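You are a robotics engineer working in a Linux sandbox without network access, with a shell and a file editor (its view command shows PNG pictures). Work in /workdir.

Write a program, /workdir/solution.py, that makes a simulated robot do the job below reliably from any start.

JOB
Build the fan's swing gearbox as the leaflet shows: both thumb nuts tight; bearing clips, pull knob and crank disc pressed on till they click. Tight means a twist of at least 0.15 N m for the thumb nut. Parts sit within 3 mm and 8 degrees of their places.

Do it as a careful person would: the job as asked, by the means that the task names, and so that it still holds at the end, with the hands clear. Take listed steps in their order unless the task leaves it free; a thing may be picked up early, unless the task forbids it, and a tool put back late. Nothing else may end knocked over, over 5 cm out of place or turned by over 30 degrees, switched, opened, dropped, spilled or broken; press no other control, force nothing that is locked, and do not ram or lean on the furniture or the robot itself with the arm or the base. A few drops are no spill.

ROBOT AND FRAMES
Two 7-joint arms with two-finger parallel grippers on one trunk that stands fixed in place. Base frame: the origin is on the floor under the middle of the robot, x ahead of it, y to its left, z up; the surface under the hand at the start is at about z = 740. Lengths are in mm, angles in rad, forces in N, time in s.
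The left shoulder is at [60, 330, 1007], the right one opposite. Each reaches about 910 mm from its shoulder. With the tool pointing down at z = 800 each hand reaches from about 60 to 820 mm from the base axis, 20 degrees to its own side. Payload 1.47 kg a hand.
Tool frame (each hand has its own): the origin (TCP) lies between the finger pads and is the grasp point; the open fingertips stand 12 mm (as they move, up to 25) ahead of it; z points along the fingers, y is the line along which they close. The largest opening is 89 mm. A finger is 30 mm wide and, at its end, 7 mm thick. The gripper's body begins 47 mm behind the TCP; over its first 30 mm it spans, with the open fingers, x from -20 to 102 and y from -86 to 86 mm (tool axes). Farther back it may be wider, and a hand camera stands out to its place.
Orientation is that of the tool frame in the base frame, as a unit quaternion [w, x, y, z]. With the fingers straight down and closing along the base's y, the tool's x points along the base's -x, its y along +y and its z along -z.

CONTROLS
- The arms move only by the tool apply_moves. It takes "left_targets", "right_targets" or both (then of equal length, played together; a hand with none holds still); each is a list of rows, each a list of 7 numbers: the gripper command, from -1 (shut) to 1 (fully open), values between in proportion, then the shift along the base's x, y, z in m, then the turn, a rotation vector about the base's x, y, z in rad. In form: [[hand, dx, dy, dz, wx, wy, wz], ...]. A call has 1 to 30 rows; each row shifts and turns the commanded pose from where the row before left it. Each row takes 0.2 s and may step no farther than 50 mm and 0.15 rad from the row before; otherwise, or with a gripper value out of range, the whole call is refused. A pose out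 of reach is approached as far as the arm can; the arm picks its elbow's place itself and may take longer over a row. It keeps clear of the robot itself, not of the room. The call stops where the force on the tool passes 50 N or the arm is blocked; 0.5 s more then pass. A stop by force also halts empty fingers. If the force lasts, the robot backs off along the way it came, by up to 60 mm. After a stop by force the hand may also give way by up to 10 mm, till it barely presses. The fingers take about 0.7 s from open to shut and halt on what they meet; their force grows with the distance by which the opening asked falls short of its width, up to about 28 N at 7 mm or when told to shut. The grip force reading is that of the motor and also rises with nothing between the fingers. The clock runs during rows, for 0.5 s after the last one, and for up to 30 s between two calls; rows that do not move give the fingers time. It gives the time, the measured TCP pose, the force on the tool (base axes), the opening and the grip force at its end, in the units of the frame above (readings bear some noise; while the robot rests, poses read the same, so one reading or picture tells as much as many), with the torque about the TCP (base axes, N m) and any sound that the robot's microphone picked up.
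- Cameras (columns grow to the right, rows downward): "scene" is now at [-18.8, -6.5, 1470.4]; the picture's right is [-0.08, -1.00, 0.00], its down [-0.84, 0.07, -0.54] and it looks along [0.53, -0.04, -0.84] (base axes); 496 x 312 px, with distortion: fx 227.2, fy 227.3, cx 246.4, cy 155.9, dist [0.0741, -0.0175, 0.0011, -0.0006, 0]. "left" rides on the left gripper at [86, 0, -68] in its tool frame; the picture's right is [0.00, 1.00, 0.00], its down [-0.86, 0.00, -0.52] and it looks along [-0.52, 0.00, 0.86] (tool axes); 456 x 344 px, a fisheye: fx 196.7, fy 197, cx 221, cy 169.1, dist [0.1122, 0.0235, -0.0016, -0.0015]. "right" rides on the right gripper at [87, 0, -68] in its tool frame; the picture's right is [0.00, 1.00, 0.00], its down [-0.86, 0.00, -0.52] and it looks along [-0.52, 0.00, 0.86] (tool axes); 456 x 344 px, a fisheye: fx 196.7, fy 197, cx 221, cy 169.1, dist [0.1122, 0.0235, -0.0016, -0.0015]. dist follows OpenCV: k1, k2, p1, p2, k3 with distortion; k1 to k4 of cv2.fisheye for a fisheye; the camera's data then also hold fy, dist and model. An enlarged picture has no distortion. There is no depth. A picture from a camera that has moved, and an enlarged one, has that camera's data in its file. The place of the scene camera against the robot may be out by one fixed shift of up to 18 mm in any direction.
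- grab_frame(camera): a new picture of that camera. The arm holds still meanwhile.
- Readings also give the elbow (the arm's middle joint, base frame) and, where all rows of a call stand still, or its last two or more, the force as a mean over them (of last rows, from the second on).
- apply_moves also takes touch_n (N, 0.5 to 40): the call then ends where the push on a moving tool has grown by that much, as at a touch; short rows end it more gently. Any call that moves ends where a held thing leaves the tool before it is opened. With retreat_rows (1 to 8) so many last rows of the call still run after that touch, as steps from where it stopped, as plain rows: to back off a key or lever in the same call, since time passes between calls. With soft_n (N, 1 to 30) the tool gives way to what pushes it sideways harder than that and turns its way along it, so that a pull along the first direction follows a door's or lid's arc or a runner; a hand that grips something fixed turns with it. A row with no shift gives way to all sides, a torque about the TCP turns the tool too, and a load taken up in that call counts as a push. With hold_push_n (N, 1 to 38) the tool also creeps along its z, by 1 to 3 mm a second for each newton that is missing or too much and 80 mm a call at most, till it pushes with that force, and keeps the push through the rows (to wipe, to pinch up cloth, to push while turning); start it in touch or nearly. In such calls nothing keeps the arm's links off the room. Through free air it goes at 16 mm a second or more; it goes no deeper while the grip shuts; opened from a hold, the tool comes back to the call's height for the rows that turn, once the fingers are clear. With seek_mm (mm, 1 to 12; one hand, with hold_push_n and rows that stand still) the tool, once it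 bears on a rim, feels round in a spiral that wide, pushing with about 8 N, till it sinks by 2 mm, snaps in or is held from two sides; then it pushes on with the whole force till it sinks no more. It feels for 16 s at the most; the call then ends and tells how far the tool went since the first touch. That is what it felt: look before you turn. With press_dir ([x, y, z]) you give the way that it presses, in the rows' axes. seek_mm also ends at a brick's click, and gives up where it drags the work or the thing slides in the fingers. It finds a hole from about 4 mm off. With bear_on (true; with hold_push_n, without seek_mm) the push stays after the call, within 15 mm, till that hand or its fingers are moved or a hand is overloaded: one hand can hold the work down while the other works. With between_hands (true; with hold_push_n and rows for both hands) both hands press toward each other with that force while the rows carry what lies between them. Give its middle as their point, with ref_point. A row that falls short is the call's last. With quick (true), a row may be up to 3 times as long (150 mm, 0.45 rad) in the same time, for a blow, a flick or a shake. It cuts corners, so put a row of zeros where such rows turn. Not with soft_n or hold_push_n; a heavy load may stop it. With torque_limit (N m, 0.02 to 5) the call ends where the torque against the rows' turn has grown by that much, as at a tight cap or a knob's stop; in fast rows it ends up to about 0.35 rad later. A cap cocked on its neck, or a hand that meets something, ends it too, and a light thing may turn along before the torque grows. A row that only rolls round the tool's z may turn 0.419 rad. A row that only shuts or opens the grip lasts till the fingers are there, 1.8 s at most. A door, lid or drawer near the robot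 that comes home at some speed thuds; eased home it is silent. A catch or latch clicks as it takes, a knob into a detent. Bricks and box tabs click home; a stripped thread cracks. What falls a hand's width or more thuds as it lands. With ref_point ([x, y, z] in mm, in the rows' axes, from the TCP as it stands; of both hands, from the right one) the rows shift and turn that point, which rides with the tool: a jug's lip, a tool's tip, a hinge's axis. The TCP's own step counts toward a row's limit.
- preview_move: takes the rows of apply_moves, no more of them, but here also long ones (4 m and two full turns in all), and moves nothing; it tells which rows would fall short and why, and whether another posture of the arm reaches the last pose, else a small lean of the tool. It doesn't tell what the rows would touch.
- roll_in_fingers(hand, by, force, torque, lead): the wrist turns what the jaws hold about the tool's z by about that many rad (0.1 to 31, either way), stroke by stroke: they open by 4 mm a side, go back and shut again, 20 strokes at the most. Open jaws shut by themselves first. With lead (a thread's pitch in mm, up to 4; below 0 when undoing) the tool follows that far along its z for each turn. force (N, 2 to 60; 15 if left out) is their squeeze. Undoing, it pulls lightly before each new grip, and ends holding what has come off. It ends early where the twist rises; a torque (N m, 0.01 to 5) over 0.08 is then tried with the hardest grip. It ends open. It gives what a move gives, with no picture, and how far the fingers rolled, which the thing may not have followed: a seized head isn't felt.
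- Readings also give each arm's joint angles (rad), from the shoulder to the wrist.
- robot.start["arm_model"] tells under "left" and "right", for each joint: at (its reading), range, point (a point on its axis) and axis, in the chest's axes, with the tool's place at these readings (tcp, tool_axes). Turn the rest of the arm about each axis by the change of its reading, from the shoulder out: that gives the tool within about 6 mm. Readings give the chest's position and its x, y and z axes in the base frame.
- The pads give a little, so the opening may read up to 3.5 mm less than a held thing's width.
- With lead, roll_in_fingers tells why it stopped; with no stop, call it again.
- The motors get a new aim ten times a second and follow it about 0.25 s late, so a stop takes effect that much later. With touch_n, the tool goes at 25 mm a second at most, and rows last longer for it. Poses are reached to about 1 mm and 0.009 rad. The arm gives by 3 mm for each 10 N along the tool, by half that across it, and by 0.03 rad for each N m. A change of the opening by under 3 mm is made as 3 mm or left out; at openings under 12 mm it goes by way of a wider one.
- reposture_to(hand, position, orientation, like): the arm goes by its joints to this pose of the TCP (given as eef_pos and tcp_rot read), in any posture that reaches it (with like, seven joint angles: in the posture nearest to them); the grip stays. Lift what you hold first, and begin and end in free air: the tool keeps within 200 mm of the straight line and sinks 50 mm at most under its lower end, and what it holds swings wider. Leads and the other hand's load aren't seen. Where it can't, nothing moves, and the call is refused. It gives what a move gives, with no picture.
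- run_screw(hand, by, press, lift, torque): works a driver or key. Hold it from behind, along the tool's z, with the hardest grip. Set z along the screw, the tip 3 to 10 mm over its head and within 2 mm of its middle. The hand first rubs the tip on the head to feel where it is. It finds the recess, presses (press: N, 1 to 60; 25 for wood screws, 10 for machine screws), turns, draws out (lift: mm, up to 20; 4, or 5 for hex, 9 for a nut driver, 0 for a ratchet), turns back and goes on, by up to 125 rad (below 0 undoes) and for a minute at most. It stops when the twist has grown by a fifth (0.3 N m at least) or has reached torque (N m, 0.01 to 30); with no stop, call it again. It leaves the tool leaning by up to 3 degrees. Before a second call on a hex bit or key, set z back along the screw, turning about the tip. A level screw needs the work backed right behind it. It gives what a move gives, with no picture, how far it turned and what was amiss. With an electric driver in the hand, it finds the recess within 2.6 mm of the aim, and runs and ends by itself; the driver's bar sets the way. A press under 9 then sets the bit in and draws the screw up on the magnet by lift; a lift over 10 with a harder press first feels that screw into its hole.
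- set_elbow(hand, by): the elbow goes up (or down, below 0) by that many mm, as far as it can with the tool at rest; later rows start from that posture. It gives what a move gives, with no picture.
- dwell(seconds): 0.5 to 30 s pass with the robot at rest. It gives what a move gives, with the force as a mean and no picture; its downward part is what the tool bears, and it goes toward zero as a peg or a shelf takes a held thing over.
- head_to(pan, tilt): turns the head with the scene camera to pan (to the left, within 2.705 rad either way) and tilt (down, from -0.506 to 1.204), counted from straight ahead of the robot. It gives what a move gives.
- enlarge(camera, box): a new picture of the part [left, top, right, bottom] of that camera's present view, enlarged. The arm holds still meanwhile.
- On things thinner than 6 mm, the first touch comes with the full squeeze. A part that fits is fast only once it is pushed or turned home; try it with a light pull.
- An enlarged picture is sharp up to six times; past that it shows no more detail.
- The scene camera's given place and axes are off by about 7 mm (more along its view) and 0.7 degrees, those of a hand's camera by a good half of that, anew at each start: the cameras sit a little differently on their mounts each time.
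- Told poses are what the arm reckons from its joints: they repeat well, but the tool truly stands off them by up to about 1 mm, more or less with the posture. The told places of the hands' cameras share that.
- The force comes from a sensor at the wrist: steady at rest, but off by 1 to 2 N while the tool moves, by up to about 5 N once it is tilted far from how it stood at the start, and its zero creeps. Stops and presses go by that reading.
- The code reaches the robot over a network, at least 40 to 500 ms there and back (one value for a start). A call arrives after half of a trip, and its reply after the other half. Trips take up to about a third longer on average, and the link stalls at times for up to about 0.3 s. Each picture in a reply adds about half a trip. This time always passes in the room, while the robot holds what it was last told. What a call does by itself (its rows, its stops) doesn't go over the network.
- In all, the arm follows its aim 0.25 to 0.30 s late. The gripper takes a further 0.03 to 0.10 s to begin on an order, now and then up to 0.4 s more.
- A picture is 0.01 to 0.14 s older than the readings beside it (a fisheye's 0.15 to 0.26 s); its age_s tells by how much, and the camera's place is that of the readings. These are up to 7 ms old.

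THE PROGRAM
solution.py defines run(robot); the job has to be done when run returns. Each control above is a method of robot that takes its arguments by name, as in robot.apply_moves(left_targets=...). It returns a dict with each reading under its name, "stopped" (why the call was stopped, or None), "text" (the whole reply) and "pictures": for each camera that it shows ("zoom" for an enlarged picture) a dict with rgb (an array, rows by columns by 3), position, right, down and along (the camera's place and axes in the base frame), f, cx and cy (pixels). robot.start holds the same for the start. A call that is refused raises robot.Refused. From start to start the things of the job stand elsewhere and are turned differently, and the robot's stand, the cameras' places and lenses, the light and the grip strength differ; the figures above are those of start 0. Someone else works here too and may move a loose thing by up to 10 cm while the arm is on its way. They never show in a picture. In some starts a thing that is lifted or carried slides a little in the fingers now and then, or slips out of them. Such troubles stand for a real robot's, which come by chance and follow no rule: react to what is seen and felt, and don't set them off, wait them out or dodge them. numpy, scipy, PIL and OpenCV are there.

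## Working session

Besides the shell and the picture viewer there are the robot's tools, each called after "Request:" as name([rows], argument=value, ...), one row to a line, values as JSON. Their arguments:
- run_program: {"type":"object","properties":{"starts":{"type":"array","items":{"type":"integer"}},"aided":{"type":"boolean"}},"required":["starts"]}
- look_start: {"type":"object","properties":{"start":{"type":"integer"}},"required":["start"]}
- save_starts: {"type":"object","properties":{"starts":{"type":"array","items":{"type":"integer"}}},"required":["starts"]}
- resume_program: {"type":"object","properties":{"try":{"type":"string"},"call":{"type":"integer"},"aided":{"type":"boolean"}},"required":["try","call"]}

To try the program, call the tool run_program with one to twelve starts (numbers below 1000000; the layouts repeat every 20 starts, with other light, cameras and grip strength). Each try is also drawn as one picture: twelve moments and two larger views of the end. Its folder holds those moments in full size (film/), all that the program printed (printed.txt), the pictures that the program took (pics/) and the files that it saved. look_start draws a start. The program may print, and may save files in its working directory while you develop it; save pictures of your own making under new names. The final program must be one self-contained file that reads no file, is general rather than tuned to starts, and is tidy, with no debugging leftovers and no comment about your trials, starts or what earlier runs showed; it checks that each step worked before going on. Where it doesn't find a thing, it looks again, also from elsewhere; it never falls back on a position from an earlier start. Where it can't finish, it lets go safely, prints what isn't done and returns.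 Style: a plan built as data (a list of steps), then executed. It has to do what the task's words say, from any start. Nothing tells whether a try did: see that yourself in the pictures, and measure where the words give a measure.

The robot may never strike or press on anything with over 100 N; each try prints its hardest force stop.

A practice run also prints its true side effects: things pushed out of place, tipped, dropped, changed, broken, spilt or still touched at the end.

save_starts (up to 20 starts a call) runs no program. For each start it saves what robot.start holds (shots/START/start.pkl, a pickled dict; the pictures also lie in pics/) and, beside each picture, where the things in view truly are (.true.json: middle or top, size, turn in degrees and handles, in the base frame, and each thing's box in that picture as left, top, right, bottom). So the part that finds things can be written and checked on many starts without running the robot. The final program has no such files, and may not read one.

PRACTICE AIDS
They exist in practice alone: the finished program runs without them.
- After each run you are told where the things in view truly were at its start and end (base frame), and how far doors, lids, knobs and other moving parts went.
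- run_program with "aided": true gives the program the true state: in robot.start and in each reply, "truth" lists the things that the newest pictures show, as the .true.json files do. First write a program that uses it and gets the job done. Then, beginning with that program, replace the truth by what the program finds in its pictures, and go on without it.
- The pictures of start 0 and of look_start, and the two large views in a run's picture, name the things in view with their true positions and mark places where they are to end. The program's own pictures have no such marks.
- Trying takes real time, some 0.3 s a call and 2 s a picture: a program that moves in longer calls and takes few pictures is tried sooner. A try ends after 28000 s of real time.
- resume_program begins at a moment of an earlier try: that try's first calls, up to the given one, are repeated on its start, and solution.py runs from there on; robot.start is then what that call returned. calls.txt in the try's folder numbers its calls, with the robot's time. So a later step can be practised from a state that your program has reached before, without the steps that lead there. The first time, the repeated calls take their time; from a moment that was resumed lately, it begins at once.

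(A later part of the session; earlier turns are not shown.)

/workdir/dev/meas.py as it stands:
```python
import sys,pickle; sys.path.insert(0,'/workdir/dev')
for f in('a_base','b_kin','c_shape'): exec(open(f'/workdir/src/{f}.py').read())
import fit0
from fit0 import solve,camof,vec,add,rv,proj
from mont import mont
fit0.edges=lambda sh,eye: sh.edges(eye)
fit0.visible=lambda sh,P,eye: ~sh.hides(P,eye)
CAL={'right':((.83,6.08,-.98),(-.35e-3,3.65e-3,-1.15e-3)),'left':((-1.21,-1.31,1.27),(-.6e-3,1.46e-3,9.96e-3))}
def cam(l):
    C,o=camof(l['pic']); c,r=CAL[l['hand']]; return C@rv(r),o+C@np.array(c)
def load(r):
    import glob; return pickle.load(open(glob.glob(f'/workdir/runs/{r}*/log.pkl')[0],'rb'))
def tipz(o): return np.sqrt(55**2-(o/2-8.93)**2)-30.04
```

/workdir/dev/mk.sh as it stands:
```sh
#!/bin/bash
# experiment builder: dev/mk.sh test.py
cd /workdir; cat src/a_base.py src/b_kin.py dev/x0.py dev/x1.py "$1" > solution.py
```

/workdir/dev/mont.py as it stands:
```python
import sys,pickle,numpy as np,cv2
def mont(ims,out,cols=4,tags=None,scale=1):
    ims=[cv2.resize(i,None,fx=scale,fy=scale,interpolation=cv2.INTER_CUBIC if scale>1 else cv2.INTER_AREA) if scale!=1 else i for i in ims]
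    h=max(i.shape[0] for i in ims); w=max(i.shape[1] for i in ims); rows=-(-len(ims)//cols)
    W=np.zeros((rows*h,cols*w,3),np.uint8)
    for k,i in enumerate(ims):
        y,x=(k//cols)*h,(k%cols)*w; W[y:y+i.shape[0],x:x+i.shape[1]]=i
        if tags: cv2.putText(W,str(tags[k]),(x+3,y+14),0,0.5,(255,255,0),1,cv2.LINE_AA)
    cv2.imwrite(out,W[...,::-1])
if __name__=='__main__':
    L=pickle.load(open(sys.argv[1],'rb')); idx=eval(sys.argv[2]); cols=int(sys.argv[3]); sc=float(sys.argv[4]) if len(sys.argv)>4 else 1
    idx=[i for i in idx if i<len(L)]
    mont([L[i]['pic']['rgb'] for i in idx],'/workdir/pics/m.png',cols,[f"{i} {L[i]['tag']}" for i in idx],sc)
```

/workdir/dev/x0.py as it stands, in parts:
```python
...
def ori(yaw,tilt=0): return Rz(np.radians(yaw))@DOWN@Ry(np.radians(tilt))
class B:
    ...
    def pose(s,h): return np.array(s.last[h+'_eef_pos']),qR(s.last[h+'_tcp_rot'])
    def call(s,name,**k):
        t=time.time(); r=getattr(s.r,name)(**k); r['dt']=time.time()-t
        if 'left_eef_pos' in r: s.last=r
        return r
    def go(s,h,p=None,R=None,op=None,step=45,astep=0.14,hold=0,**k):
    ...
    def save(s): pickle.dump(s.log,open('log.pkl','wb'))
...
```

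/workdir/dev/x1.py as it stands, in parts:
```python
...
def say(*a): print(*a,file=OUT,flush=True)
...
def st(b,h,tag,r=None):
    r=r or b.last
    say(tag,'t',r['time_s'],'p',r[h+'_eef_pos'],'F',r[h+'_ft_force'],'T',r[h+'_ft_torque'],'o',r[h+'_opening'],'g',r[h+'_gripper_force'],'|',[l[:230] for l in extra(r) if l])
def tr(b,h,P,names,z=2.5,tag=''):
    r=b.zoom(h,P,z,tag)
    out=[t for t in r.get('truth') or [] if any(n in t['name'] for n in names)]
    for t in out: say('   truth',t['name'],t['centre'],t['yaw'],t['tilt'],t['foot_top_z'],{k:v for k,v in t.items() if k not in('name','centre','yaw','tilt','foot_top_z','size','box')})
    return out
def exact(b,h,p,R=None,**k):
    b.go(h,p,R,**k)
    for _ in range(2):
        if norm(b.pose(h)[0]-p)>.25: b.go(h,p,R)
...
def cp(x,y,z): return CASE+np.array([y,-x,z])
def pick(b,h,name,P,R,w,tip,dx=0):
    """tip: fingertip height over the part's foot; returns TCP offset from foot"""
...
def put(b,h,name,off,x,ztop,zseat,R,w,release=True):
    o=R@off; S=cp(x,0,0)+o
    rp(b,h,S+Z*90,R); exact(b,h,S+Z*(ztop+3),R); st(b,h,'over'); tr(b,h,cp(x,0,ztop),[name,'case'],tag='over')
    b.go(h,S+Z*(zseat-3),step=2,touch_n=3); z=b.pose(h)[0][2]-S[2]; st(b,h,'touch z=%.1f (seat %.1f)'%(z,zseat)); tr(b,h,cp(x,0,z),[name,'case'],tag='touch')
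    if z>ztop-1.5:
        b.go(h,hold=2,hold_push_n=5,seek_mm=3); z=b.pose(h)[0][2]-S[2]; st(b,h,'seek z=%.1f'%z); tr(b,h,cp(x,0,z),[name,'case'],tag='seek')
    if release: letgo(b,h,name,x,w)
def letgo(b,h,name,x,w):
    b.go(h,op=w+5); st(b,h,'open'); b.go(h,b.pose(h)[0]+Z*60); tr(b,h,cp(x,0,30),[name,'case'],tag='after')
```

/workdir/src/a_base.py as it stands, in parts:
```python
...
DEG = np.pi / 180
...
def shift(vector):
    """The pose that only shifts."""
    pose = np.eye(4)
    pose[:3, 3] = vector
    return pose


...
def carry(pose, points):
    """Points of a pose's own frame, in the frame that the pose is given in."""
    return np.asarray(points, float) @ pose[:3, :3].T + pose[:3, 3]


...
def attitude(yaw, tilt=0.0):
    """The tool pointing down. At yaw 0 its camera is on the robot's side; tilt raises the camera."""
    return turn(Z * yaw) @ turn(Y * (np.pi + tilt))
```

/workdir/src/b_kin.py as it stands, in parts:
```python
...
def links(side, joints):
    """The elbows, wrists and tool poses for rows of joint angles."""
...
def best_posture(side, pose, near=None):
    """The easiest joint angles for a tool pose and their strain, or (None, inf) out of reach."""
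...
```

View /workdir/pics/m.png

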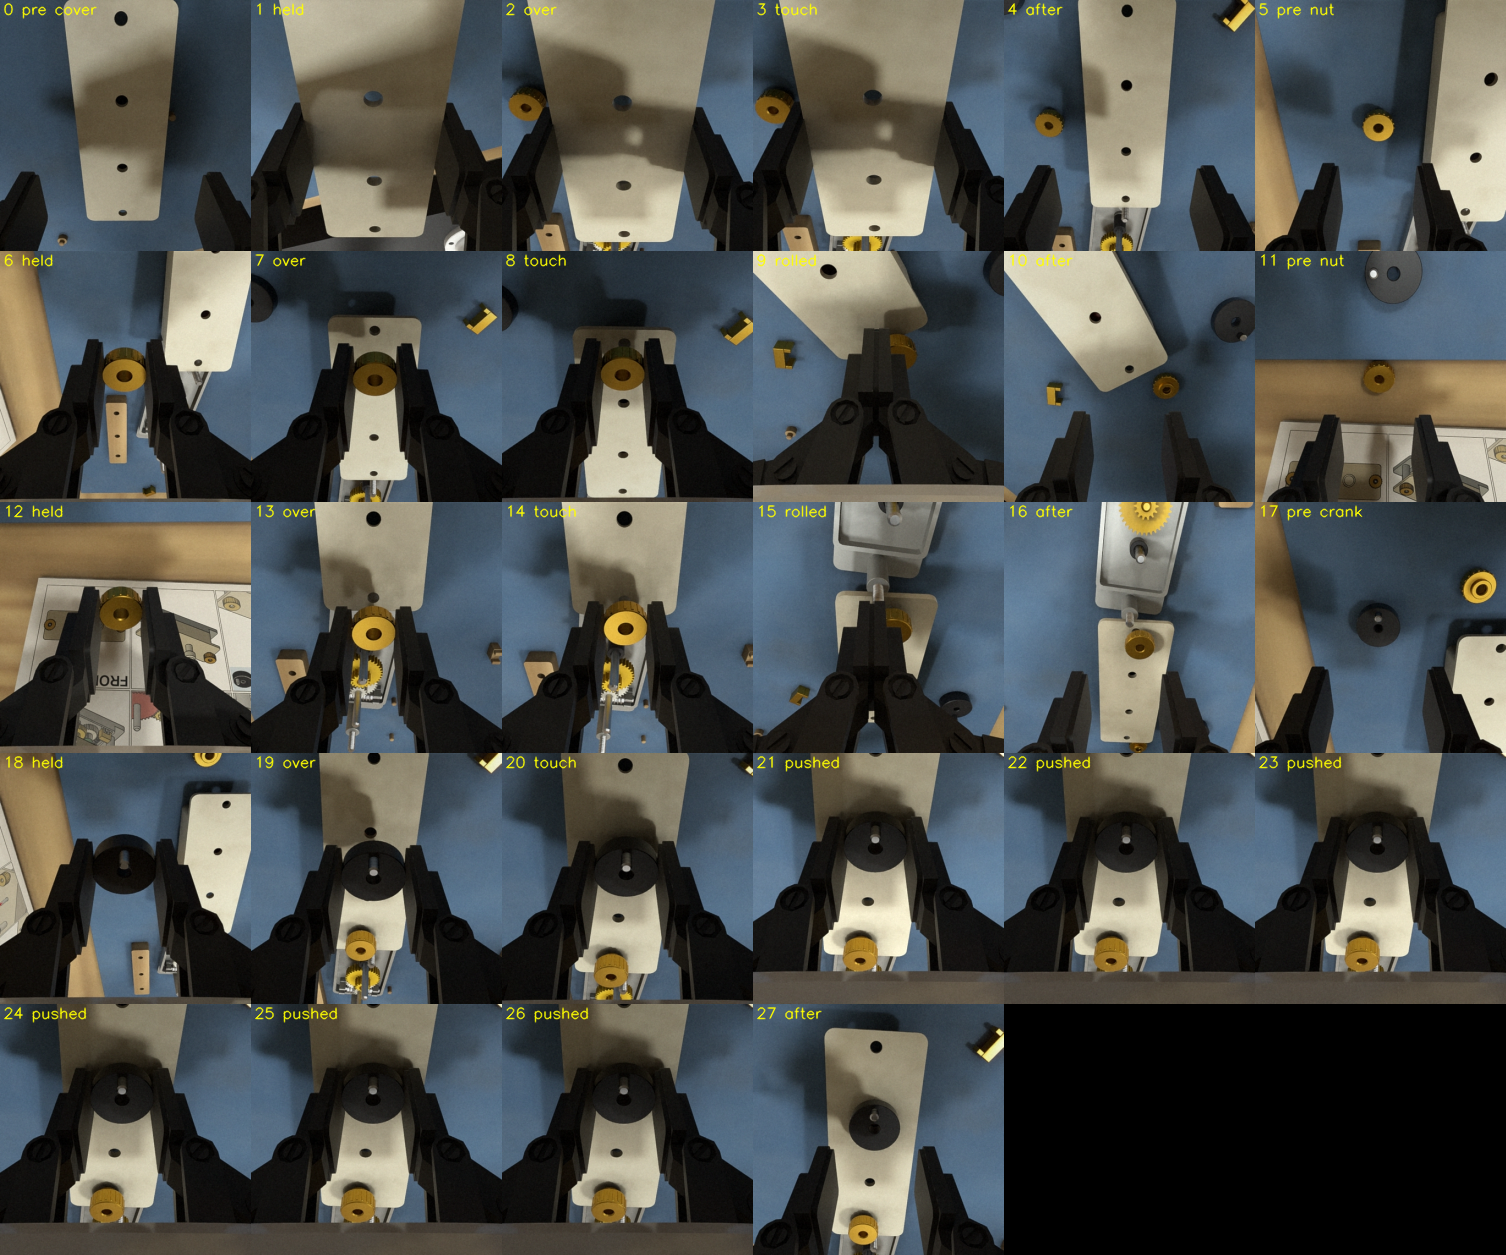

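View /workdir/runs/014_start0/film.png

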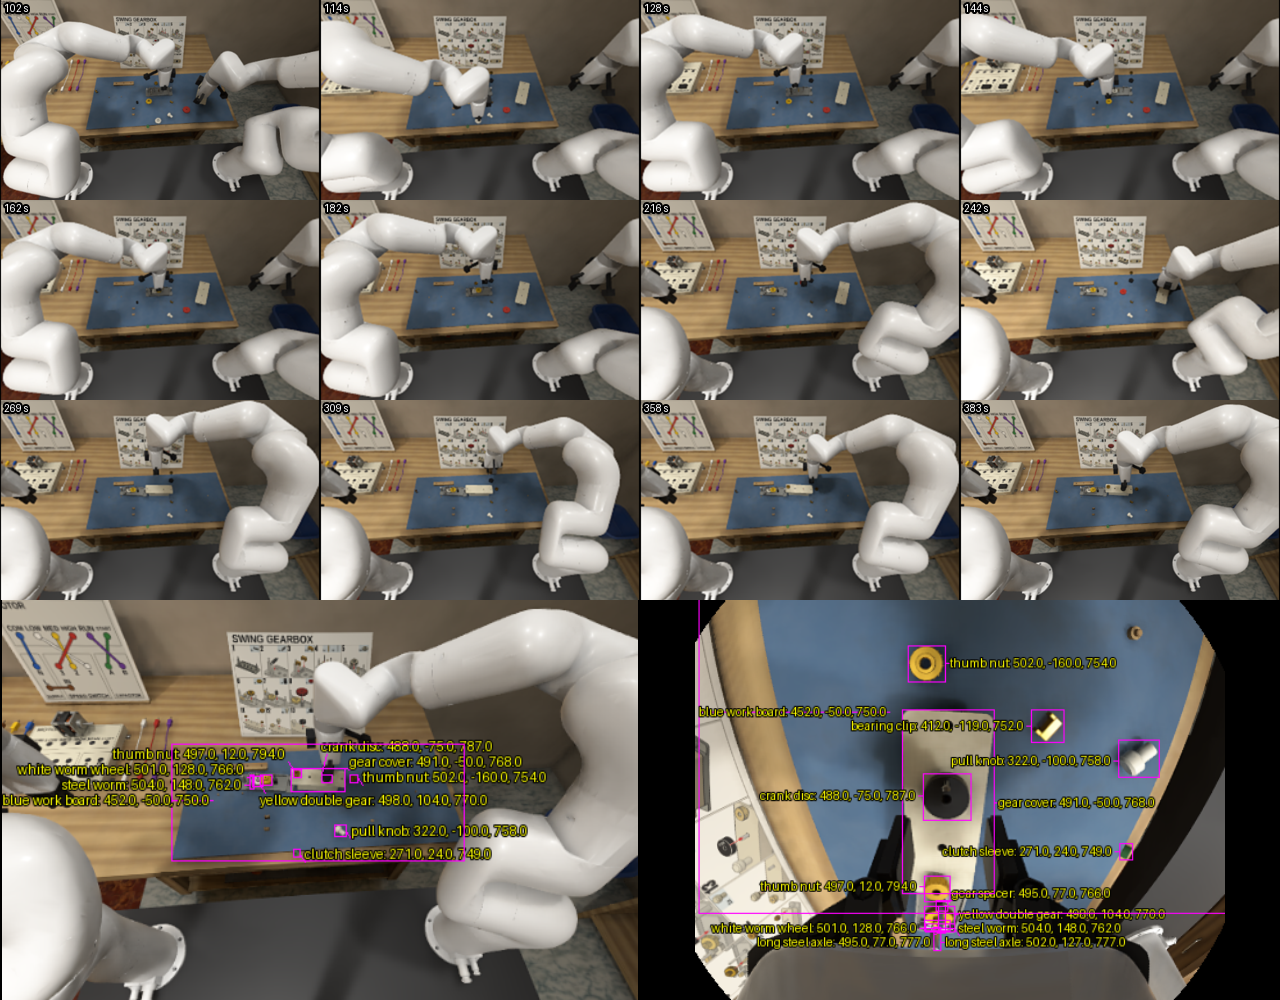

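```bash
cd /workdir && paste <(sed -n '84,170p' runs/013_start0/calls.txt) <(sed -n '84,170p' runs/014_start0/calls.txt) | awk '{printf "%s %s %s | %s %s ;  ", $1,$2,substr($4,1,4),$6,substr($8,1,4); if(NR%4==0) print ""}'; ls runs/014_start0 runs/014_start0/film; head -3 runs/014_start0/calls.txt
```

```text
84 100.6 enla | 100.6 enla ;  85 102.2 appl | 102.2 appl ;  86 103.1 appl | 103.1 appl ;  87 103.3 grab | 103.3 grab ;  
88 103.6 grab | 103.6 grab ;  89 105.9 repo | 105.5 repo ;  90 108.1 repo | 107.7 repo ;  91 109.1 repo | 108.6 repo ;  
92 111.0 repo | 110.5 repo ;  93 112.1 appl | 111.6 appl ;  94 114.8 dwel | 114.2 dwel ;  95 114.9 enla | 114.4 enla ;  
96 116.1 appl | 115.5 appl ;  97 117.0 appl | 116.5 appl ;  98 117.9 appl | 117.3 appl ;  99 118.8 appl | 118.2 appl ;  
100 119.7 appl | 119.2 appl ;  101 120.6 appl | 120.0 appl ;  102 121.9 appl | 121.2 appl ;  103 123.2 appl | 122.5 appl ;  
104 124.4 appl | 123.5 appl ;  105 124.5 enla | 123.7 enla ;  106 126.9 repo | 126.1 repo ;  107 128.6 appl | 127.8 appl ;  
108 129.5 appl | 128.7 appl ;  109 130.4 appl | 129.6 appl ;  110 130.7 enla | 129.9 enla ;  111 136.9 appl | 136.0 appl ;  
112 137.0 enla | 136.1 enla ;  113 138.2 appl | 137.3 appl ;  114 139.3 appl | 138.4 appl ;  115 139.4 enla | 138.5 enla ;  
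116 140.8 repo | 139.9 repo ;  117 141.9 appl | 141.0 appl ;  118 144.6 dwel | 143.7 dwel ;  119 144.7 enla | 143.8 enla ;  
120 145.9 appl | 145.0 appl ;  121 146.8 appl | 145.9 appl ;  122 147.7 appl | 146.8 appl ;  123 148.6 appl | 147.7 appl ;  
124 149.5 appl | 148.6 appl ;  125 150.4 appl | 149.5 appl ;  126 151.7 appl | 150.6 appl ;  127 153.0 appl | 151.9 appl ;  
128 154.1 appl | 153.0 appl ;  129 154.3 enla | 153.2 enla ;  130 155.7 repo | 154.6 repo ;  131 156.8 appl | 155.7 appl ;  
132 157.7 appl | 156.6 appl ;  133 158.6 appl | 157.5 appl ;  134 158.8 enla | 157.7 enla ;  135 163.2 appl | 162.1 appl ;  
136 163.3 enla | 162.2 enla ;  137 164.5 appl | 163.4 appl ;  138 165.6 appl | 164.5 appl ;  139 165.8 enla | 164.7 enla ;  
140 167.7 repo | 166.7 repo ;  141 168.8 appl | 167.8 appl ;  142 171.5 dwel | 170.4 dwel ;  143 171.7 enla | 170.6 enla ;  
144 172.8 appl | 171.7 appl ;  145 174.2 appl | 172.7 appl ;  146 175.1 appl | 173.6 appl ;  147 176.0 appl | 174.5 appl ;  
148 176.9 appl | 175.4 appl ;  149 177.8 appl | 176.3 appl ;  150 178.9 appl | 177.7 appl ;  151 180.2 appl | 179.0 appl ;  
152 181.3 appl | 180.1 appl ;  153 181.5 enla | 180.2 enla ;  154 183.7 repo | 182.5 repo ;  155 184.8 appl | 183.4 appl ;  
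156 184.9 enla | 183.5 enla ;  157 191.2 appl | 189.8 appl ;  158 191.4 enla | 190.0 enla ;  159 192.5 appl | 191.1 appl ;  
160 193.6 appl | 192.2 appl ;  161 193.8 enla | 192.4 enla ;  162 198.3 repo | 196.9 repo ;  163 200.3 repo | 199.0 repo ;  
164 202.1 appl | 200.7 appl ;  165 204.7 dwel | 203.3 dwel ;  166 204.9 enla | 203.5 enla ;  167 206.1 appl | 204.7 appl ;  
168 207.0 appl | 205.6 appl ;  169 207.9 appl | 206.5 appl ;  170 208.8 appl | 207.5 appl ;  runs/014_start0:
calls.txt
film
film.png
log.pkl
out.txt
pics
printed.txt
solution.py

runs/014_start0/film:
00_102s.png
01_114s.png
02_128s.png
03_144s.png
04_162s.png
05_182s.png
06_216s.png
07_242s.png
08_269s.png
09_309s.png
10_358s.png
11_383s.png
1 6.5 s reposture_to
2 8.9 s reposture_to
3 10.0 s apply_moves
```

```bash
cd /workdir && cat > dev/t.py <<'EOF'
exec(open('/workdir/dev/meas.py').read())
q0,_=best_posture('left',shift([487,-82,850])@attitude(-90*DEG)); q1,_=best_posture('left',shift([350,500,950])@attitude(0),q0)
print(q0,q1)
s=np.linspace(0,1,15)[:,None]; e,w,T=links('left',q0+s*(q1-q0))
for t in T: print(t[:3,3],carry(t,[0,0,25]),t[:3,2])
EOF
python3 dev/t.py
```

```text
[ 0.25  0.63  0.65  1.64 -0.44  1.01  2.61] [ 2.11  0.49 -2.69  2.51  0.24  1.09  2.41]
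[487. -82. 850.] [487. -82. 825.] [ 0. -0. -1.]
[489.64 -24.17 799.88] [488.86 -20.37 775.19] [-0.03  0.15 -0.99]
[494.59  39.6  769.6 ] [493.15  46.71 745.68] [-0.06  0.28 -0.96]
[500.72 105.12 758.13] [498.66 114.95 735.23] [-0.08  0.39 -0.92]
[506.3  169.   763.15] [503.65 180.87 741.32] [-0.11  0.48 -0.87]
[509.43 228.76 781.36] [506.18 242.02 760.42] [-0.13  0.53 -0.84]
[508.4  282.93 808.78] [504.58 296.93 788.42] [-0.15  0.56 -0.81]
[502.07 330.86 841.19] [497.77 344.97 821.  ] [-0.17  0.56 -0.81]
[490.   372.5  874.49] [485.39 386.12 854.04] [-0.18  0.55 -0.82]
[472.54 408.09 905.05] [467.86 420.67 883.96] [-0.19  0.5  -0.84]
[450.68 437.94 930.02] [446.25 448.93 908.01] [-0.18  0.44 -0.88]
[425.89 462.21 947.45] [422.06 471.09 924.4 ] [-0.15  0.36 -0.92]
[399.82 480.83 956.41] [396.97 487.13 932.39] [-0.11  0.25 -0.96]
[374.08 493.54 956.95] [372.52 496.85 932.22] [-0.06  0.13 -0.99]
[350. 500. 950.] [350. 500. 925.] [ 0.  0. -1.]
```

```bash
cd /workdir
cat > dev/e3.py <<'EOF'
def run(robot):
    b=B(robot); h='right'; R=ori(90)
    try:
        b.go('left',[487,-60,950]); b.go('left',[400,450,980])
        o=pick(b,h,'red',[352,-195,753],R,39,0); put(b,h,'red',o,25.35,56,26.5,R,39)
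        o=pick(b,h,'cover',[452,-305,748],ori(157.2),59,14); put(b,h,'cover',o,0,56-22.7,14,R,59)
        for P,x in (([552,-35.6,748],70.95),):
            o=pick(b,h,'nut',P,R if x>0 else ori(0),22,4); put(b,h,'nut',o,x,53,40.7,R,22,release=False)
            for k in range(3):
                b.call('roll_in_fingers',hand=h,by=31,force=20,torque=0.2,lead=1.5); st(b,h,'roll z=%.1f'%(b.pose(h)[0][2]-748+o[2])); say(b.last['right_joint angles']); tr(b,h,cp(x,0,45),['nut','case'],tag='rolled')
                if 'twist' in b.last['text']: break
            letgo(b,h,'nut',x,30)
    finally: b.save()
EOF
dev/mk.sh dev/e3.py
```

```text
(no output)
```

Request:
resume_program(try="013_start0", call=160, aided=true)

```text
start 0: the program ran to its end; ended at 426 s after 80 calls; force stops 0; side effects: none; picture: runs/015_start0/film.png
truly, at the start (base frame, mm): steel worm middle [498.0, 210.0, 753.0], turned -137.0 degrees; long steel axle middle [562.0, 209.0, 775.0], turned -90.0 degrees; long steel axle middle [562.0, 165.0, 775.0], turned -90.0 degrees; white worm wheel middle [298.0, -33.0, 756.0], turned 173.0 degrees; yellow double gear middle [418.0, 13.0, 760.0], turned 26.0 degrees; gear spacer middle [418.0, 80.0, 756.0], turned -167.0 degrees; large red gear middle [352.0, -195.0, 757.0], turned -90.0 degrees; clutch sleeve middle [271.0, 23.0, 749.0], turned -90.0 degrees; gear cover middle [464.0, -275.0, 761.0], turned -8.0 degrees; bearing clip middle [412.0, -119.0, 752.0], turned -126.0 degrees; bearing clip middle [513.0, 323.0, 752.0], turned -143.0 degrees; thumb nut middle [640.0, -142.0, 746.0], turned -89.0 degrees; thumb nut middle [552.0, -36.0, 754.0], turned 124.0 degrees; pull knob middle [324.0, -102.0, 758.0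], turned -137.0 degrees; crank disc middle [571.0, -134.0, 757.0], turned -93.0 degrees; gear case middle [487.0, -50.0, 774.0], turned -90.0 degrees
truly, at the end (base frame, mm): steel worm middle [487.0, -3.0, 762.0], turned 90.0 degrees; long steel axle middle [487.0, -25.0, 777.0], turned -92.0 degrees; short brass axle middle [487.0, -49.0, 767.0], turned -90.0 degrees; long steel axle middle [487.0, -76.0, 777.0], turned -90.0 degrees; white worm wheel middle [487.0, -24.0, 766.0], turned 173.0 degrees; yellow double gear middle [487.0, -48.0, 770.0], turned 25.0 degrees; gear spacer middle [487.0, -75.0, 766.0], turned -166.0 degrees; large red gear middle [487.0, -75.0, 779.0], turned -90.0 degrees; clutch sleeve middle [271.0, 24.0, 749.0], turned -93.0 degrees; gear cover middle [487.0, -50.0, 776.0], turned -90.0 degrees; bearing clip middle [412.0, -119.0, 752.0], turned -126.0 degrees; thumb nut middle [640.0, -142.0, 746.0], turned -89.0 degrees; thumb nut middle [487.0, -121.0, 795.0], turned 110.0 degrees; pull knob middle [322.0, -100.0, 758.0], turned 133.0 degrees; crank disc middle [571.0, -134.0, 757.0], turned -93.0 degrees; gear case middle [487.0, -50.0, 774.0], turned -90.0 degrees
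```

```bash
cd /workdir && d=$(ls -d runs/* | tail -1); grep -v "gear case \[487.0, -50.0, 774.0\] -90\|nut \[640" $d/out.txt | cut -c1-420; python3 dev/mont.py $d/log.pkl "range(5,30)" 6 .55; tail -22 $d/calls.txt | tr '\n' ';'
```

```text
   truth large red gear [352.0, -195.0, 757.0] -90.0 0 [753.0, 761.0] {}
shut red t 211.0 p [351.7, -195.0, 776.5] F [0.0, -0.2, 0.4] T [0.02, 0.01, 0.0] o 39.3 g 27.6 | []
   truth large red gear [352.0, -194.0, 864.0] -90.0 0 [860.0, 868.0] {}
over t 219.2 p [487.7, -75.3, 830.8] F [-0.1, -0.1, 0.2] T [0.0, 0.0, 0.0] o 39.3 g 27.9 | []
   truth large red gear [487.0, -75.0, 811.0] -90.0 1 [807.0, 816.0] {}
touch z=27.1 (seat 26.5) t 223.7 p [487.4, -75.1, 798.6] F [0.3, -0.2, 1.5] T [0.0, 0.05, -0.01] o 39.3 g 27.9 | ["stopped in row 18 (right hand): the force on the tool changed by as much as was asked; the commanded pose now lies on the row's line, as far along as the tool got"]
   truth large red gear [487.0, -75.0, 779.0] -90.0 1 [775.0, 783.0] {}
open t 225.5 p [487.4, -75.1, 798.6] F [0.3, 0.1, 0.8] T [-0.03, 0.05, 0.0] o 44.1 g 0.1 | []
   truth large red gear [487.0, -75.0, 779.0] -90.0 0 [775.0, 783.0] {}
   truth gear cover [452.0, -305.0, 761.0] -23.0 0 [748.0, 775.0] {}
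shut cover t 240.9 p [451.5, -304.5, 782.9] F [0.0, -0.1, 0.4] T [0.03, 0.0, 0.0] o 59.2 g 28.2 | []
   truth gear cover [452.0, -305.0, 857.0] -23.0 0 [843.0, 870.0] {}
over t 249.4 p [487.2, -49.6, 819.9] F [0.1, -0.2, -0.4] T [0.03, 0.03, 0.0] o 59.2 g 28.5 | []
   truth gear cover [487.0, -51.0, 798.0] -90.0 0 [785.0, 812.0] {}
touch z=14.3 (seat 14.0) t 253.1 p [487.1, -49.3, 797.2] F [0.0, 0.0, 0.7] T [-0.05, -0.01, 0.0] o 59.2 g 27.9 | ["stopped in row 14 (right hand): the force on the tool changed by as much as was asked; the commanded pose now lies on the row's line, as far along as the tool got"]
   truth gear cover [487.0, -50.0, 776.0] -90.0 0 [762.0, 789.0] {}
open t 254.4 p [487.1, -49.3, 797.2] F [-0.1, -0.3, 0.5] T [0.04, 0.0, -0.01] o 64.5 g 0.1 | []
   truth gear cover [487.0, -50.0, 776.0] -90.0 0 [762.0, 789.0] {}
   truth thumb nut [552.0, -36.0, 754.0] 124.0 0 [748.0, 761.0] {}
shut nut t 268.1 p [551.7, -35.3, 776.6] F [-0.3, 0.2, 0.6] T [-0.04, -0.02, -0.01] o 22.1 g 27.9 | []
   truth thumb nut [551.0, -36.0, 856.0] 124.0 0 [850.0, 863.0] {}
over t 275.5 p [486.4, -120.6, 832.1] F [0.2, 0.0, 0.0] T [-0.01, 0.03, 0.01] o 22.1 g 27.7 | []
   truth thumb nut [487.0, -121.0, 810.0] 124.0 0 [803.0, 816.0] {}
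touch z=47.2 (seat 40.7) t 277.6 p [487.5, -121.2, 823.8] F [-0.2, -0.4, 1.0] T [0.05, 0.06, 0.0] o 22.1 g 28.1 | ["stopped in row 6 (right hand): the force on the tool changed by as much as was asked; the commanded pose now lies on the row's line, as far along as the tool got"]
   truth thumb nut [488.0, -121.0, 801.0] 125.0 0 [795.0, 808.0] {}
roll z=42.8 t 347.0 p [487.4, -121.5, 819.4] F [0.1, -0.2, 0.1] T [0.02, 0.03, 0.0] o 33.6 g 0.2 | ['fingers rolled: 19.373', 'strokes: 7']
[0.372, 0.248, 0.082, 2.192, -0.021, 0.717, 2.567]
   truth thumb nut [487.0, -121.0, 798.0] 98.0 0 [792.0, 805.0] {}
roll z=40.8 t 423.1 p [487.0, -121.6, 817.4] F [0.0, -0.3, 0.4] T [0.04, 0.0, -0.01] o 33.6 g 0.1 | ['fingers rolled: 18.117', 'strokes: 8', 'stopped: the twist at the wrist rose to the torque asked for']
[0.396, 0.248, 0.058, 2.201, -0.016, 0.702, 1.442]
   truth thumb nut [487.0, -121.0, 795.0] 110.0 0 [789.0, 802.0] {}
open t 424.2 p [487.0, -121.6, 817.4] F [-0.2, -0.4, 0.3] T [0.05, -0.03, 0.0] o 33.6 g 0.0 | []
   truth thumb nut [487.0, -121.0, 795.0] 110.0 0 [789.0, 802.0] {}
219 264.3 s apply_moves;220 265.2 s apply_moves;221 266.1 s apply_moves;222 267.0 s apply_moves;223 268.1 s apply_moves;224 269.4 s apply_moves;225 270.7 s apply_moves;226 270.9 s enlarge;227 272.6 s reposture_to;228 273.7 s apply_moves;229 274.6 s apply_moves;230 275.5 s apply_moves;231 275.6 s enlarge;232 277.6 s apply_moves;233 277.8 s enlarge;234 347.0 s roll_in_fingers;235 347.1 s enlarge;236 423.1 s roll_in_fingers;237 423.3 s enlarge;238 424.2 s apply_moves;239 425.4 s apply_moves;240 425.5 s enlarge;
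```

```bash
cd /workdir && cat > dev/e4.py <<'EOF'
def run(robot):
    b=B(robot); h='right'; R=ori(90)
    try:
        b.go(h,cp(70.95,0,150)); b.go(h,R=R)
        o=pick(b,h,'crank',[571.2,-133.8,748],ori(87),32,1.5); put(b,h,'crank',o,25.35,56,40.7,R,32,release=False)
        for f in (5,10,15,20,25,30,35):
            b.go(h,hold=3,hold_push_n=f); st(b,h,'push %d z=%.1f'%(f,b.pose(h)[0][2]-748+o[2])); tr(b,h,cp(25,0,45),['crank','case'],tag='pushed')
            if 'click' in b.last['text']: say({k:v for k,v in b.last.items() if not k.startswith(('left','right'))})
        letgo(b,h,'crank',25,34)
        R=ori(60); b.go(h,cp(70.95,0,100),R); exact(b,h,cp(70.95,0,69.5),R); b.go(h,op=0); st(b,h,'nut')
        for k in range(12):
            b.call('apply_moves',right_targets=[[-1,0,0,0,0,0,-0.02]]+[[-1,0,0,0,0,0,0]]*2); st(b,h,'turn'); tr(b,h,cp(25,0,45),['nut','cover'],z=1.5)
        say(b.last['text'])
    finally: b.save()
EOF
dev/mk.sh dev/e4.py
```

```text
(no output)
```

Request:
resume_program(try="015_start0", call=239, aided=true)

```text
start 0: the program ran to its end; ended at 492 s after 71 calls; force stops 0; side effects: gb nut is still touched; picture: runs/016_start0/film.png
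truly, at the start (base frame, mm): steel worm middle [498.0, 210.0, 753.0], turned -137.0 degrees; long steel axle middle [562.0, 209.0, 775.0], turned -90.0 degrees; long steel axle middle [562.0, 165.0, 775.0], turned -90.0 degrees; white worm wheel middle [298.0, -33.0, 756.0], turned 173.0 degrees; yellow double gear middle [418.0, 13.0, 760.0], turned 26.0 degrees; gear spacer middle [418.0, 80.0, 756.0], turned -167.0 degrees; large red gear middle [352.0, -195.0, 757.0], turned -90.0 degrees; clutch sleeve middle [271.0, 23.0, 749.0], turned -90.0 degrees; gear cover middle [464.0, -275.0, 761.0], turned -8.0 degrees; bearing clip middle [412.0, -119.0, 752.0], turned -126.0 degrees; bearing clip middle [513.0, 323.0, 752.0], turned -143.0 degrees; thumb nut middle [640.0, -142.0, 746.0], turned -89.0 degrees; thumb nut middle [552.0, -36.0, 754.0], turned 124.0 degrees; pull knob middle [324.0, -102.0, 758.0], turned -137.0 degrees; crank disc middle [571.0, -134.0, 757.0], turned -93.0 degrees; gear case middle [487.0, -50.0, 774.0], turned -90.0 degrees
truly, at the end (base frame, mm): long steel axle middle [488.0, -24.0, 777.0], turned -92.0 degrees; clutch sleeve middle [271.0, 24.0, 749.0], turned -93.0 degrees; gear cover middle [488.0, -50.0, 776.0], turned -90.0 degrees; bearing clip middle [412.0, -119.0, 752.0], turned -126.0 degrees; bearing clip middle [513.0, 323.0, 752.0], turned -143.0 degrees; thumb nut middle [640.0, -142.0, 746.0], turned -89.0 degrees; thumb nut middle [487.0, -121.0, 795.0], turned 108.0 degrees; pull knob middle [322.0, -100.0, 758.0], turned 133.0 degrees; crank disc middle [488.0, -75.0, 799.0], turned -91.0 degrees; gear case middle [488.0, -50.0, 774.0], turned -90.0 degrees; blue work board middle [452.0, -50.0, 750.0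], turned -90.0 degrees; purple plug middle [543.0, 441.0, 746.0], turned 90.0 degrees; red plug middle [543.0, 483.0, 746.0], turned 90.0 degrees; white plug middle [543.0, 525.0, 746.0], turned 90.0 degrees; leaflet middle [790.0, -18.0, 873.0], turned -93.0 degrees; purple lead middle [662.0, 440.0, 743.0]
```

```bash
cd /workdir && d=$(ls -d runs/* | tail -1); grep -v "gear case \[487.0, -50.0, 774.0\] -90\|nut \[640" $d/out.txt | cut -c1-260; python3 dev/mont.py $d/log.pkl "range(0,14)" 7 .55
```

```text
   truth crank disc [571.0, -134.0, 757.0] -93.0 0 [748.0, 766.0] {}
shut crank t 441.7 p [571.6, -133.8, 774.3] F [0.4, 0.2, 0.5] T [-0.05, 0.07, 0.0] o 31.9 g 28.0 | []
   truth crank disc [571.0, -134.0, 862.0] -93.0 0 [852.0, 871.0] {}
over t 448.5 p [486.8, -75.8, 832.9] F [0.3, -0.2, 0.3] T [0.02, 0.06, 0.0] o 31.9 g 28.0 | []
   truth crank disc [487.0, -75.0, 816.0] -90.0 0 [807.0, 825.0] {}
touch z=42.0 (seat 40.7) t 451.6 p [487.1, -75.6, 816.3] F [-0.2, -0.2, 0.6] T [0.02, -0.01, 0.0] o 31.9 g 27.5 | ["stopped in row 11 (right hand): the force on the tool changed by as much as was asked; the commanded pose now lies on the row's line, as far alo
   truth crank disc [487.0, -75.0, 799.0] -90.0 0 [790.0, 809.0] {}
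push 5 z=41.9 t 453.4 p [487.4, -75.6, 816.2] F [-1.9, -1.7, 5.2] T [0.01, 0.06, 0.0] o 31.9 g 28.0 | []
   truth crank disc [487.0, -75.0, 799.0] -90.0 0 [790.0, 808.0] {}
push 10 z=41.8 t 455.2 p [487.4, -75.5, 816.1] F [-3.0, -3.1, 11.1] T [-0.04, 0.07, 0.01] o 31.9 g 27.7 | []
   truth crank disc [487.0, -75.0, 799.0] -90.0 0 [790.0, 808.0] {}
push 15 z=41.8 t 456.9 p [487.6, -75.4, 816.1] F [-3.9, -4.2, 13.5] T [-0.01, 0.09, 0.02] o 31.9 g 27.1 | []
   truth crank disc [488.0, -75.0, 799.0] -90.0 0 [790.0, 808.0] {}
push 20 z=41.7 t 458.6 p [487.6, -75.1, 816.0] F [-6.0, -5.9, 19.9] T [-0.07, 0.14, 0.01] o 31.9 g 27.6 | []
   truth crank disc [488.0, -75.0, 799.0] -90.0 0 [790.0, 808.0] {}
push 25 z=39.7 t 460.4 p [487.7, -74.6, 814.0] F [-6.9, -6.1, 23.8] T [-0.06, 0.25, 0.01] o 31.9 g 28.4 | []
   truth crank disc [488.0, -75.0, 799.0] -91.0 1 [790.0, 808.0] {}
push 30 z=39.5 t 462.1 p [488.0, -74.5, 813.8] F [-8.4, -7.8, 30.7] T [-0.09, 0.44, 0.03] o 31.9 g 28.6 | []
   truth crank disc [488.0, -75.0, 799.0] -91.0 0 [790.0, 808.0] {}
push 35 z=39.5 t 463.8 p [488.2, -74.3, 813.8] F [-9.8, -9.1, 35.2] T [-0.1, 0.55, 0.04] o 31.9 g 27.6 | []
   truth crank disc [488.0, -75.0, 799.0] -91.0 1 [790.0, 808.0] {}
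   truth gear case [488.0, -50.0, 774.0] -90.0 0 [748.0, 801.0] {}
open t 466.1 p [488.1, -74.6, 814.0] F [-0.1, 0.0, 0.4] T [0.0, -0.01, -0.01] o 38.9 g 0.0 | []
   truth crank disc [488.0, -75.0, 799.0] -91.0 0 [790.0, 808.0] {}
   truth gear case [488.0, -50.0, 774.0] -90.0 0 [748.0, 801.0] {}
nut t 473.2 p [487.6, -121.3, 817.5] F [-0.1, -0.1, 0.7] T [-0.02, -0.03, 0.02] o 21.6 g 27.4 | []
turn t 474.5 p [487.5, -121.2, 817.5] F [0.0, -0.3, 0.5] T [0.1, 0.0, 0.22] o 21.6 g 28.6 | []
   truth gear cover [488.0, -50.0, 776.0] -90.0 0 [762.0, 789.0] {}
   truth thumb nut [488.0, -121.0, 795.0] 110.0 0 [789.0, 802.0] {}
turn t 476.0 p [487.4, -121.1, 817.5] F [0.4, -0.1, 0.5] T [-0.09, 0.01, 0.22] o 21.6 g 27.8 | []
   truth gear cover [488.0, -50.0, 776.0] -90.0 0 [762.0, 789.0] {}
   truth thumb nut [488.0, -121.0, 795.0] 109.0 0 [789.0, 802.0] {}
turn t 477.6 p [487.4, -121.0, 817.5] F [0.5, 0.4, 0.2] T [-0.04, 0.05, 0.2] o 21.6 g 27.9 | []
   truth gear cover [488.0, -50.0, 776.0] -90.0 0 [762.0, 789.0] {}
   truth thumb nut [488.0, -121.0, 795.0] 109.0 0 [789.0, 802.0] {}
turn t 479.1 p [487.4, -120.9, 817.5] F [0.5, 0.4, 0.4] T [-0.02, 0.05, 0.2] o 21.6 g 27.8 | []
   truth gear cover [488.0, -50.0, 776.0] -90.0 0 [762.0, 789.0] {}
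   truth thumb nut [488.0, -121.0, 795.0] 109.0 0 [789.0, 802.0] {}
turn t 480.6 p [487.4, -120.8, 817.5] F [0.1, 0.1, 0.8] T [-0.04, 0.04, 0.22] o 22.1 g 28.0 | []
   truth gear cover [488.0, -50.0, 776.0] -90.0 0 [762.0, 789.0] {}
   truth thumb nut [488.0, -121.0, 795.0] 109.0 0 [789.0, 802.0] {}
turn t 482.2 p [487.4, -120.8, 817.5] F [0.3, 0.2, 0.4] T [0.0, 0.1, 0.19] o 22.1 g 28.1 | []
   truth gear cover [488.0, -50.0, 776.0] -90.0 0 [762.0, 789.0] {}
   truth thumb nut [488.0, -121.0, 795.0] 108.0 0 [789.0, 802.0] {}
turn t 483.7 p [487.3, -120.8, 817.5] F [-0.2, -0.3, 0.6] T [0.09, 0.07, 0.16] o 22.1 g 27.4 | []
   truth gear cover [488.0, -50.0, 776.0] -90.0 0 [762.0, 789.0] {}
   truth thumb nut [488.0, -121.0, 795.0] 108.0 0 [789.0, 802.0] {}
turn t 485.3 p [487.4, -120.8, 817.5] F [-0.2, -0.2, 0.5] T [0.05, 0.02, 0.17] o 22.1 g 28.0 | []
   truth gear cover [488.0, -50.0, 776.0] -90.0 0 [762.0, 789.0] {}
   truth thumb nut [488.0, -121.0, 795.0] 108.0 0 [789.0, 802.0] {}
turn t 486.8 p [487.3, -120.9, 817.4] F [0.4, 1.8, 0.1] T [0.11, 0.02, 0.14] o 22.1 g 27.6 | []
   truth gear cover [488.0, -50.0, 776.0] -90.0 0 [762.0, 789.0] {}
   truth thumb nut [487.0, -121.0, 795.0] 108.0 0 [789.0, 802.0] {}
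turn t 488.4 p [487.2, -120.8, 817.5] F [0.1, 0.1, 0.4] T [0.07, 0.03, 0.11] o 22.1 g 27.8 | []
   truth gear cover [488.0, -50.0, 776.0] -90.0 0 [762.0, 789.0] {}
   truth thumb nut [487.0, -121.0, 795.0] 108.0 0 [789.0, 802.0] {}
turn t 489.9 p [487.2, -121.0, 817.5] F [0.5, 0.2, 0.4] T [0.02, 0.04, 0.15] o 22.1 g 27.6 | []
   truth gear cover [488.0, -50.0, 776.0] -90.0 0 [762.0, 789.0] {}
   truth thumb nut [487.0, -121.0, 795.0] 108.0 0 [789.0, 802.0] {}
turn t 491.4 p [487.2, -121.0, 817.5] F [0.1, 0.4, 0.4] T [-0.07, -0.07, 0.14] o 22.1 g 28.4 | []
   truth gear cover [488.0, -50.0, 776.0] -90.0 0 [762.0, 789.0] {}
   truth thumb nut [487.0, -121.0, 795.0] 108.0 0 [789.0, 802.0] {}
time_s: 491.4
left_eef_pos: [399.8, 449.5, 979.3]
left_tcp_rot: [-0.002, 0.707, 0.707, -0.002]
left_ft_force: [0.1, 0.1, -0.3]
left_mean force: [0.08, 0.11, -0.38]
left_ft_torque: [-0.02, 0.01, 0.0]
left_opening: 17.6
left_gripper_force: 0.2
left_joint angles: [-0.384, -0.374, 0.042, 2.375, 0.014, 1.145, 1.22]
left_elbow: [6.9, 306.0, 1299.0]
right_eef_pos: [487.2, -121.0, 817.5]
right_tcp_rot: [-0.001, -0.396, 0.918, 0.0]
right_ft_force: [0.1, 0.4, 0.4]
right_mean force: [0.01, 0.23, 0.48]
right_ft_torque: [-0.07, -0.07, 0.14]
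right_opening: 22.1
right_gripper_force: 28.4
right_joint angles: [-0.272, 0.33, 0.742, 2.196, -0.337, 0.728, 3.026]
right_elbow: [196.0, -331.0, 1272.0]
right joints allow a turn about the tool's z of: [0.0, -6.283]
chest position: [0.0, -0.1, 1007.0]
chest axes: [[1.0, 0.0, 0.0], [0.0, 1.0, 0.0], [0.0, 0.0, 1.0]]
head pan, tilt: [-0.077, 1.005]
```

```bash
cd /workdir && tail -36 runs/016_start0/calls.txt | head -10 | tr '\n' ';'; cat > dev/e5.py <<'EOF'
def run(robot):
    b=B(robot); h='right'; R=ori(90)
    try:
        b.go('left',[420,150,900],ori(-60)); b.go('left',[430,10,830],ori(-60,-25)); tr(b,'left',cp(25,0,45),['crank'],z=6)
        b.go(h,cp(25.35,0,100)+X*.7,R,op=11); exact(b,h,cp(25.35,0,82)+X*.7,R); b.go(h,cp(25.35,0,72)+X*.7,step=1.5,touch_n=3); st(b,h,'touch')
        for f in (10,20,25,30,35,38):
            b.go(h,hold=3,hold_push_n=f); st(b,h,'push %d z=%.1f'%(f,b.pose(h)[0][2]-748-24.9-9.8)); tr(b,'left',cp(25,0,45),['crank','case'],z=6,tag='pushed')
            if 'click' in b.last['text']: say({k:v for k,v in b.last.items() if not k.startswith(('left','right','text'))})
        b.go(h,cp(25.35,0,110)); st(b,h,'up');tr(b,'left',cp(25,0,45),['crank','case'],z=6,tag='after');tr(b,h,cp(25,0,45),['crank','case'],z=3,tag='after')
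    finally: b.save()
EOF
dev/mk.sh dev/e5.py
```

```text
275 462.1 s apply_moves;276 462.2 s enlarge;277 463.8 s apply_moves;278 464.0 s enlarge;279 466.1 s apply_moves;280 467.2 s apply_moves;281 467.4 s enlarge;282 469.0 s apply_moves;283 470.0 s apply_moves;284 470.9 s apply_moves;
```

Request:
resume_program(try="016_start0", call=280, aided=true)

```text
start 0: the program ran to its end; ended at 490 s after 23 calls; force stops 0; side effects: none; picture: runs/017_start0/film.png
truly, at the start (base frame, mm): steel worm middle [498.0, 210.0, 753.0], turned -137.0 degrees; long steel axle middle [562.0, 209.0, 775.0], turned -90.0 degrees; long steel axle middle [562.0, 165.0, 775.0], turned -90.0 degrees; white worm wheel middle [298.0, -33.0, 756.0], turned 173.0 degrees; yellow double gear middle [418.0, 13.0, 760.0], turned 26.0 degrees; gear spacer middle [418.0, 80.0, 756.0], turned -167.0 degrees; large red gear middle [352.0, -195.0, 757.0], turned -90.0 degrees; clutch sleeve middle [271.0, 23.0, 749.0], turned -90.0 degrees; gear cover middle [464.0, -275.0, 761.0], turned -8.0 degrees; bearing clip middle [412.0, -119.0, 752.0], turned -126.0 degrees; bearing clip middle [513.0, 323.0, 752.0], turned -143.0 degrees; thumb nut middle [640.0, -142.0, 746.0], turned -89.0 degrees; thumb nut middle [552.0, -36.0, 754.0], turned 124.0 degrees; pull knob middle [324.0, -102.0, 758.0], turned -137.0 degrees; crank disc middle [571.0, -134.0, 757.0], turned -93.0 degrees; gear case middle [487.0, -50.0, 774.0], turned -90.0 degrees
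truly, at the end (base frame, mm): long steel axle middle [488.0, -23.0, 777.0], turned -92.0 degrees; long steel axle middle [488.0, -74.0, 777.0], turned -94.0 degrees; clutch sleeve middle [271.0, 24.0, 749.0], turned -93.0 degrees; gear cover middle [488.0, -49.0, 776.0], turned -89.0 degrees; bearing clip middle [412.0, -119.0, 752.0], turned -126.0 degrees; bearing clip middle [513.0, 323.0, 752.0], turned -143.0 degrees; thumb nut middle [640.0, -142.0, 746.0], turned -89.0 degrees; thumb nut middle [489.0, -120.0, 795.0], turned 110.0 degrees; pull knob middle [322.0, -100.0, 758.0], turned 133.0 degrees; crank disc middle [488.0, -74.0, 798.0], turned -91.0 degrees; gear case middle [488.0, -49.0, 774.0], turned -90.0 degrees; blue work board middle [452.0, -50.0, 750.0], turned -90.0 degrees; leaflet middle [790.0, -18.0, 873.0], turned -93.0 degrees
```

```bash
cd /workdir && d=$(ls -d runs/* | tail -1); grep -v "gear case \[487.0, -50.0, 774.0\] -90\|nut \[640" $d/out.txt | cut -c1-260; python3 dev/mont.py $d/log.pkl "[0,1,6,7,8]" 5 .8
```

```text
   truth crank disc [488.0, -75.0, 799.0] -91.0 0 [790.0, 808.0] {}
touch t 477.2 p [488.1, -75.4, 825.5] F [0.0, -0.3, 0.8] T [0.02, -0.01, 0.0] o 10.7 g 0.0 | ["stopped in row 5 (right hand): the force on the tool changed by as much as was asked; the commanded pose now lies on the row's line, as far along as the tool got"]
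push 10 z=42.6 t 478.7 p [488.5, -75.3, 825.3] F [-3.2, -1.9, 11.0] T [-0.03, 0.15, 0.0] o 11.1 g 0.2 | []
   truth crank disc [488.0, -75.0, 799.0] -91.0 0 [790.0, 808.0] {}
   truth gear case [488.0, -50.0, 774.0] -90.0 0 [748.0, 801.0] {}
push 20 z=42.9 t 480.4 p [489.0, -75.1, 825.6] F [-5.4, -4.2, 19.0] T [-0.08, 0.19, 0.01] o 11.5 g 1.8 | []
   truth crank disc [488.0, -75.0, 799.0] -91.0 0 [790.0, 808.0] {}
   truth gear case [488.0, -49.0, 774.0] -90.0 0 [748.0, 801.0] {}
push 25 z=41.8 t 482.7 p [490.9, -75.2, 824.5] F [-3.0, -4.2, 21.8] T [-0.1, 0.3, 0.06] o 10.7 g 1.5 | ['heard: snap']
   truth crank disc [488.0, -75.0, 798.0] -91.0 0 [789.0, 807.0] {}
   truth gear case [488.0, -49.0, 774.0] -90.0 0 [748.0, 801.0] {}
push 30 z=41.8 t 484.4 p [491.3, -75.0, 824.5] F [-5.9, -7.0, 30.2] T [-0.14, 0.43, 0.07] o 11.1 g 2.2 | []
   truth crank disc [488.0, -75.0, 798.0] -91.0 0 [789.0, 807.0] {}
   truth gear case [488.0, -49.0, 774.0] -90.0 0 [748.0, 801.0] {}
push 35 z=41.9 t 486.2 p [491.7, -74.8, 824.6] F [-8.3, -9.2, 36.6] T [-0.15, 0.55, 0.08] o 11.5 g 2.4 | []
   truth crank disc [488.0, -75.0, 798.0] -91.0 0 [789.0, 807.0] {}
   truth gear case [488.0, -49.0, 774.0] -90.0 0 [748.0, 801.0] {}
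push 38 z=41.9 t 487.9 p [491.9, -74.6, 824.6] F [-8.7, -7.9, 38.0] T [-0.19, 0.55, 0.07] o 11.5 g 2.4 | []
   truth crank disc [488.0, -74.0, 798.0] -91.0 0 [789.0, 807.0] {}
   truth gear case [488.0, -49.0, 774.0] -90.0 0 [748.0, 801.0] {}
up t 489.0 p [483.8, -77.3, 838.7] F [0.1, -0.1, 0.1] T [-0.01, 0.01, 0.0] o 10.7 g 0.0 | []
   truth crank disc [488.0, -74.0, 798.0] -91.0 0 [789.0, 807.0] {}
   truth gear case [488.0, -49.0, 774.0] -90.0 0 [748.0, 801.0] {}
   truth crank disc [488.0, -74.0, 798.0] -91.0 0 [789.0, 807.0] {}
   truth gear case [488.0, -49.0, 774.0] -90.0 0 [748.0, 801.0] {}
```

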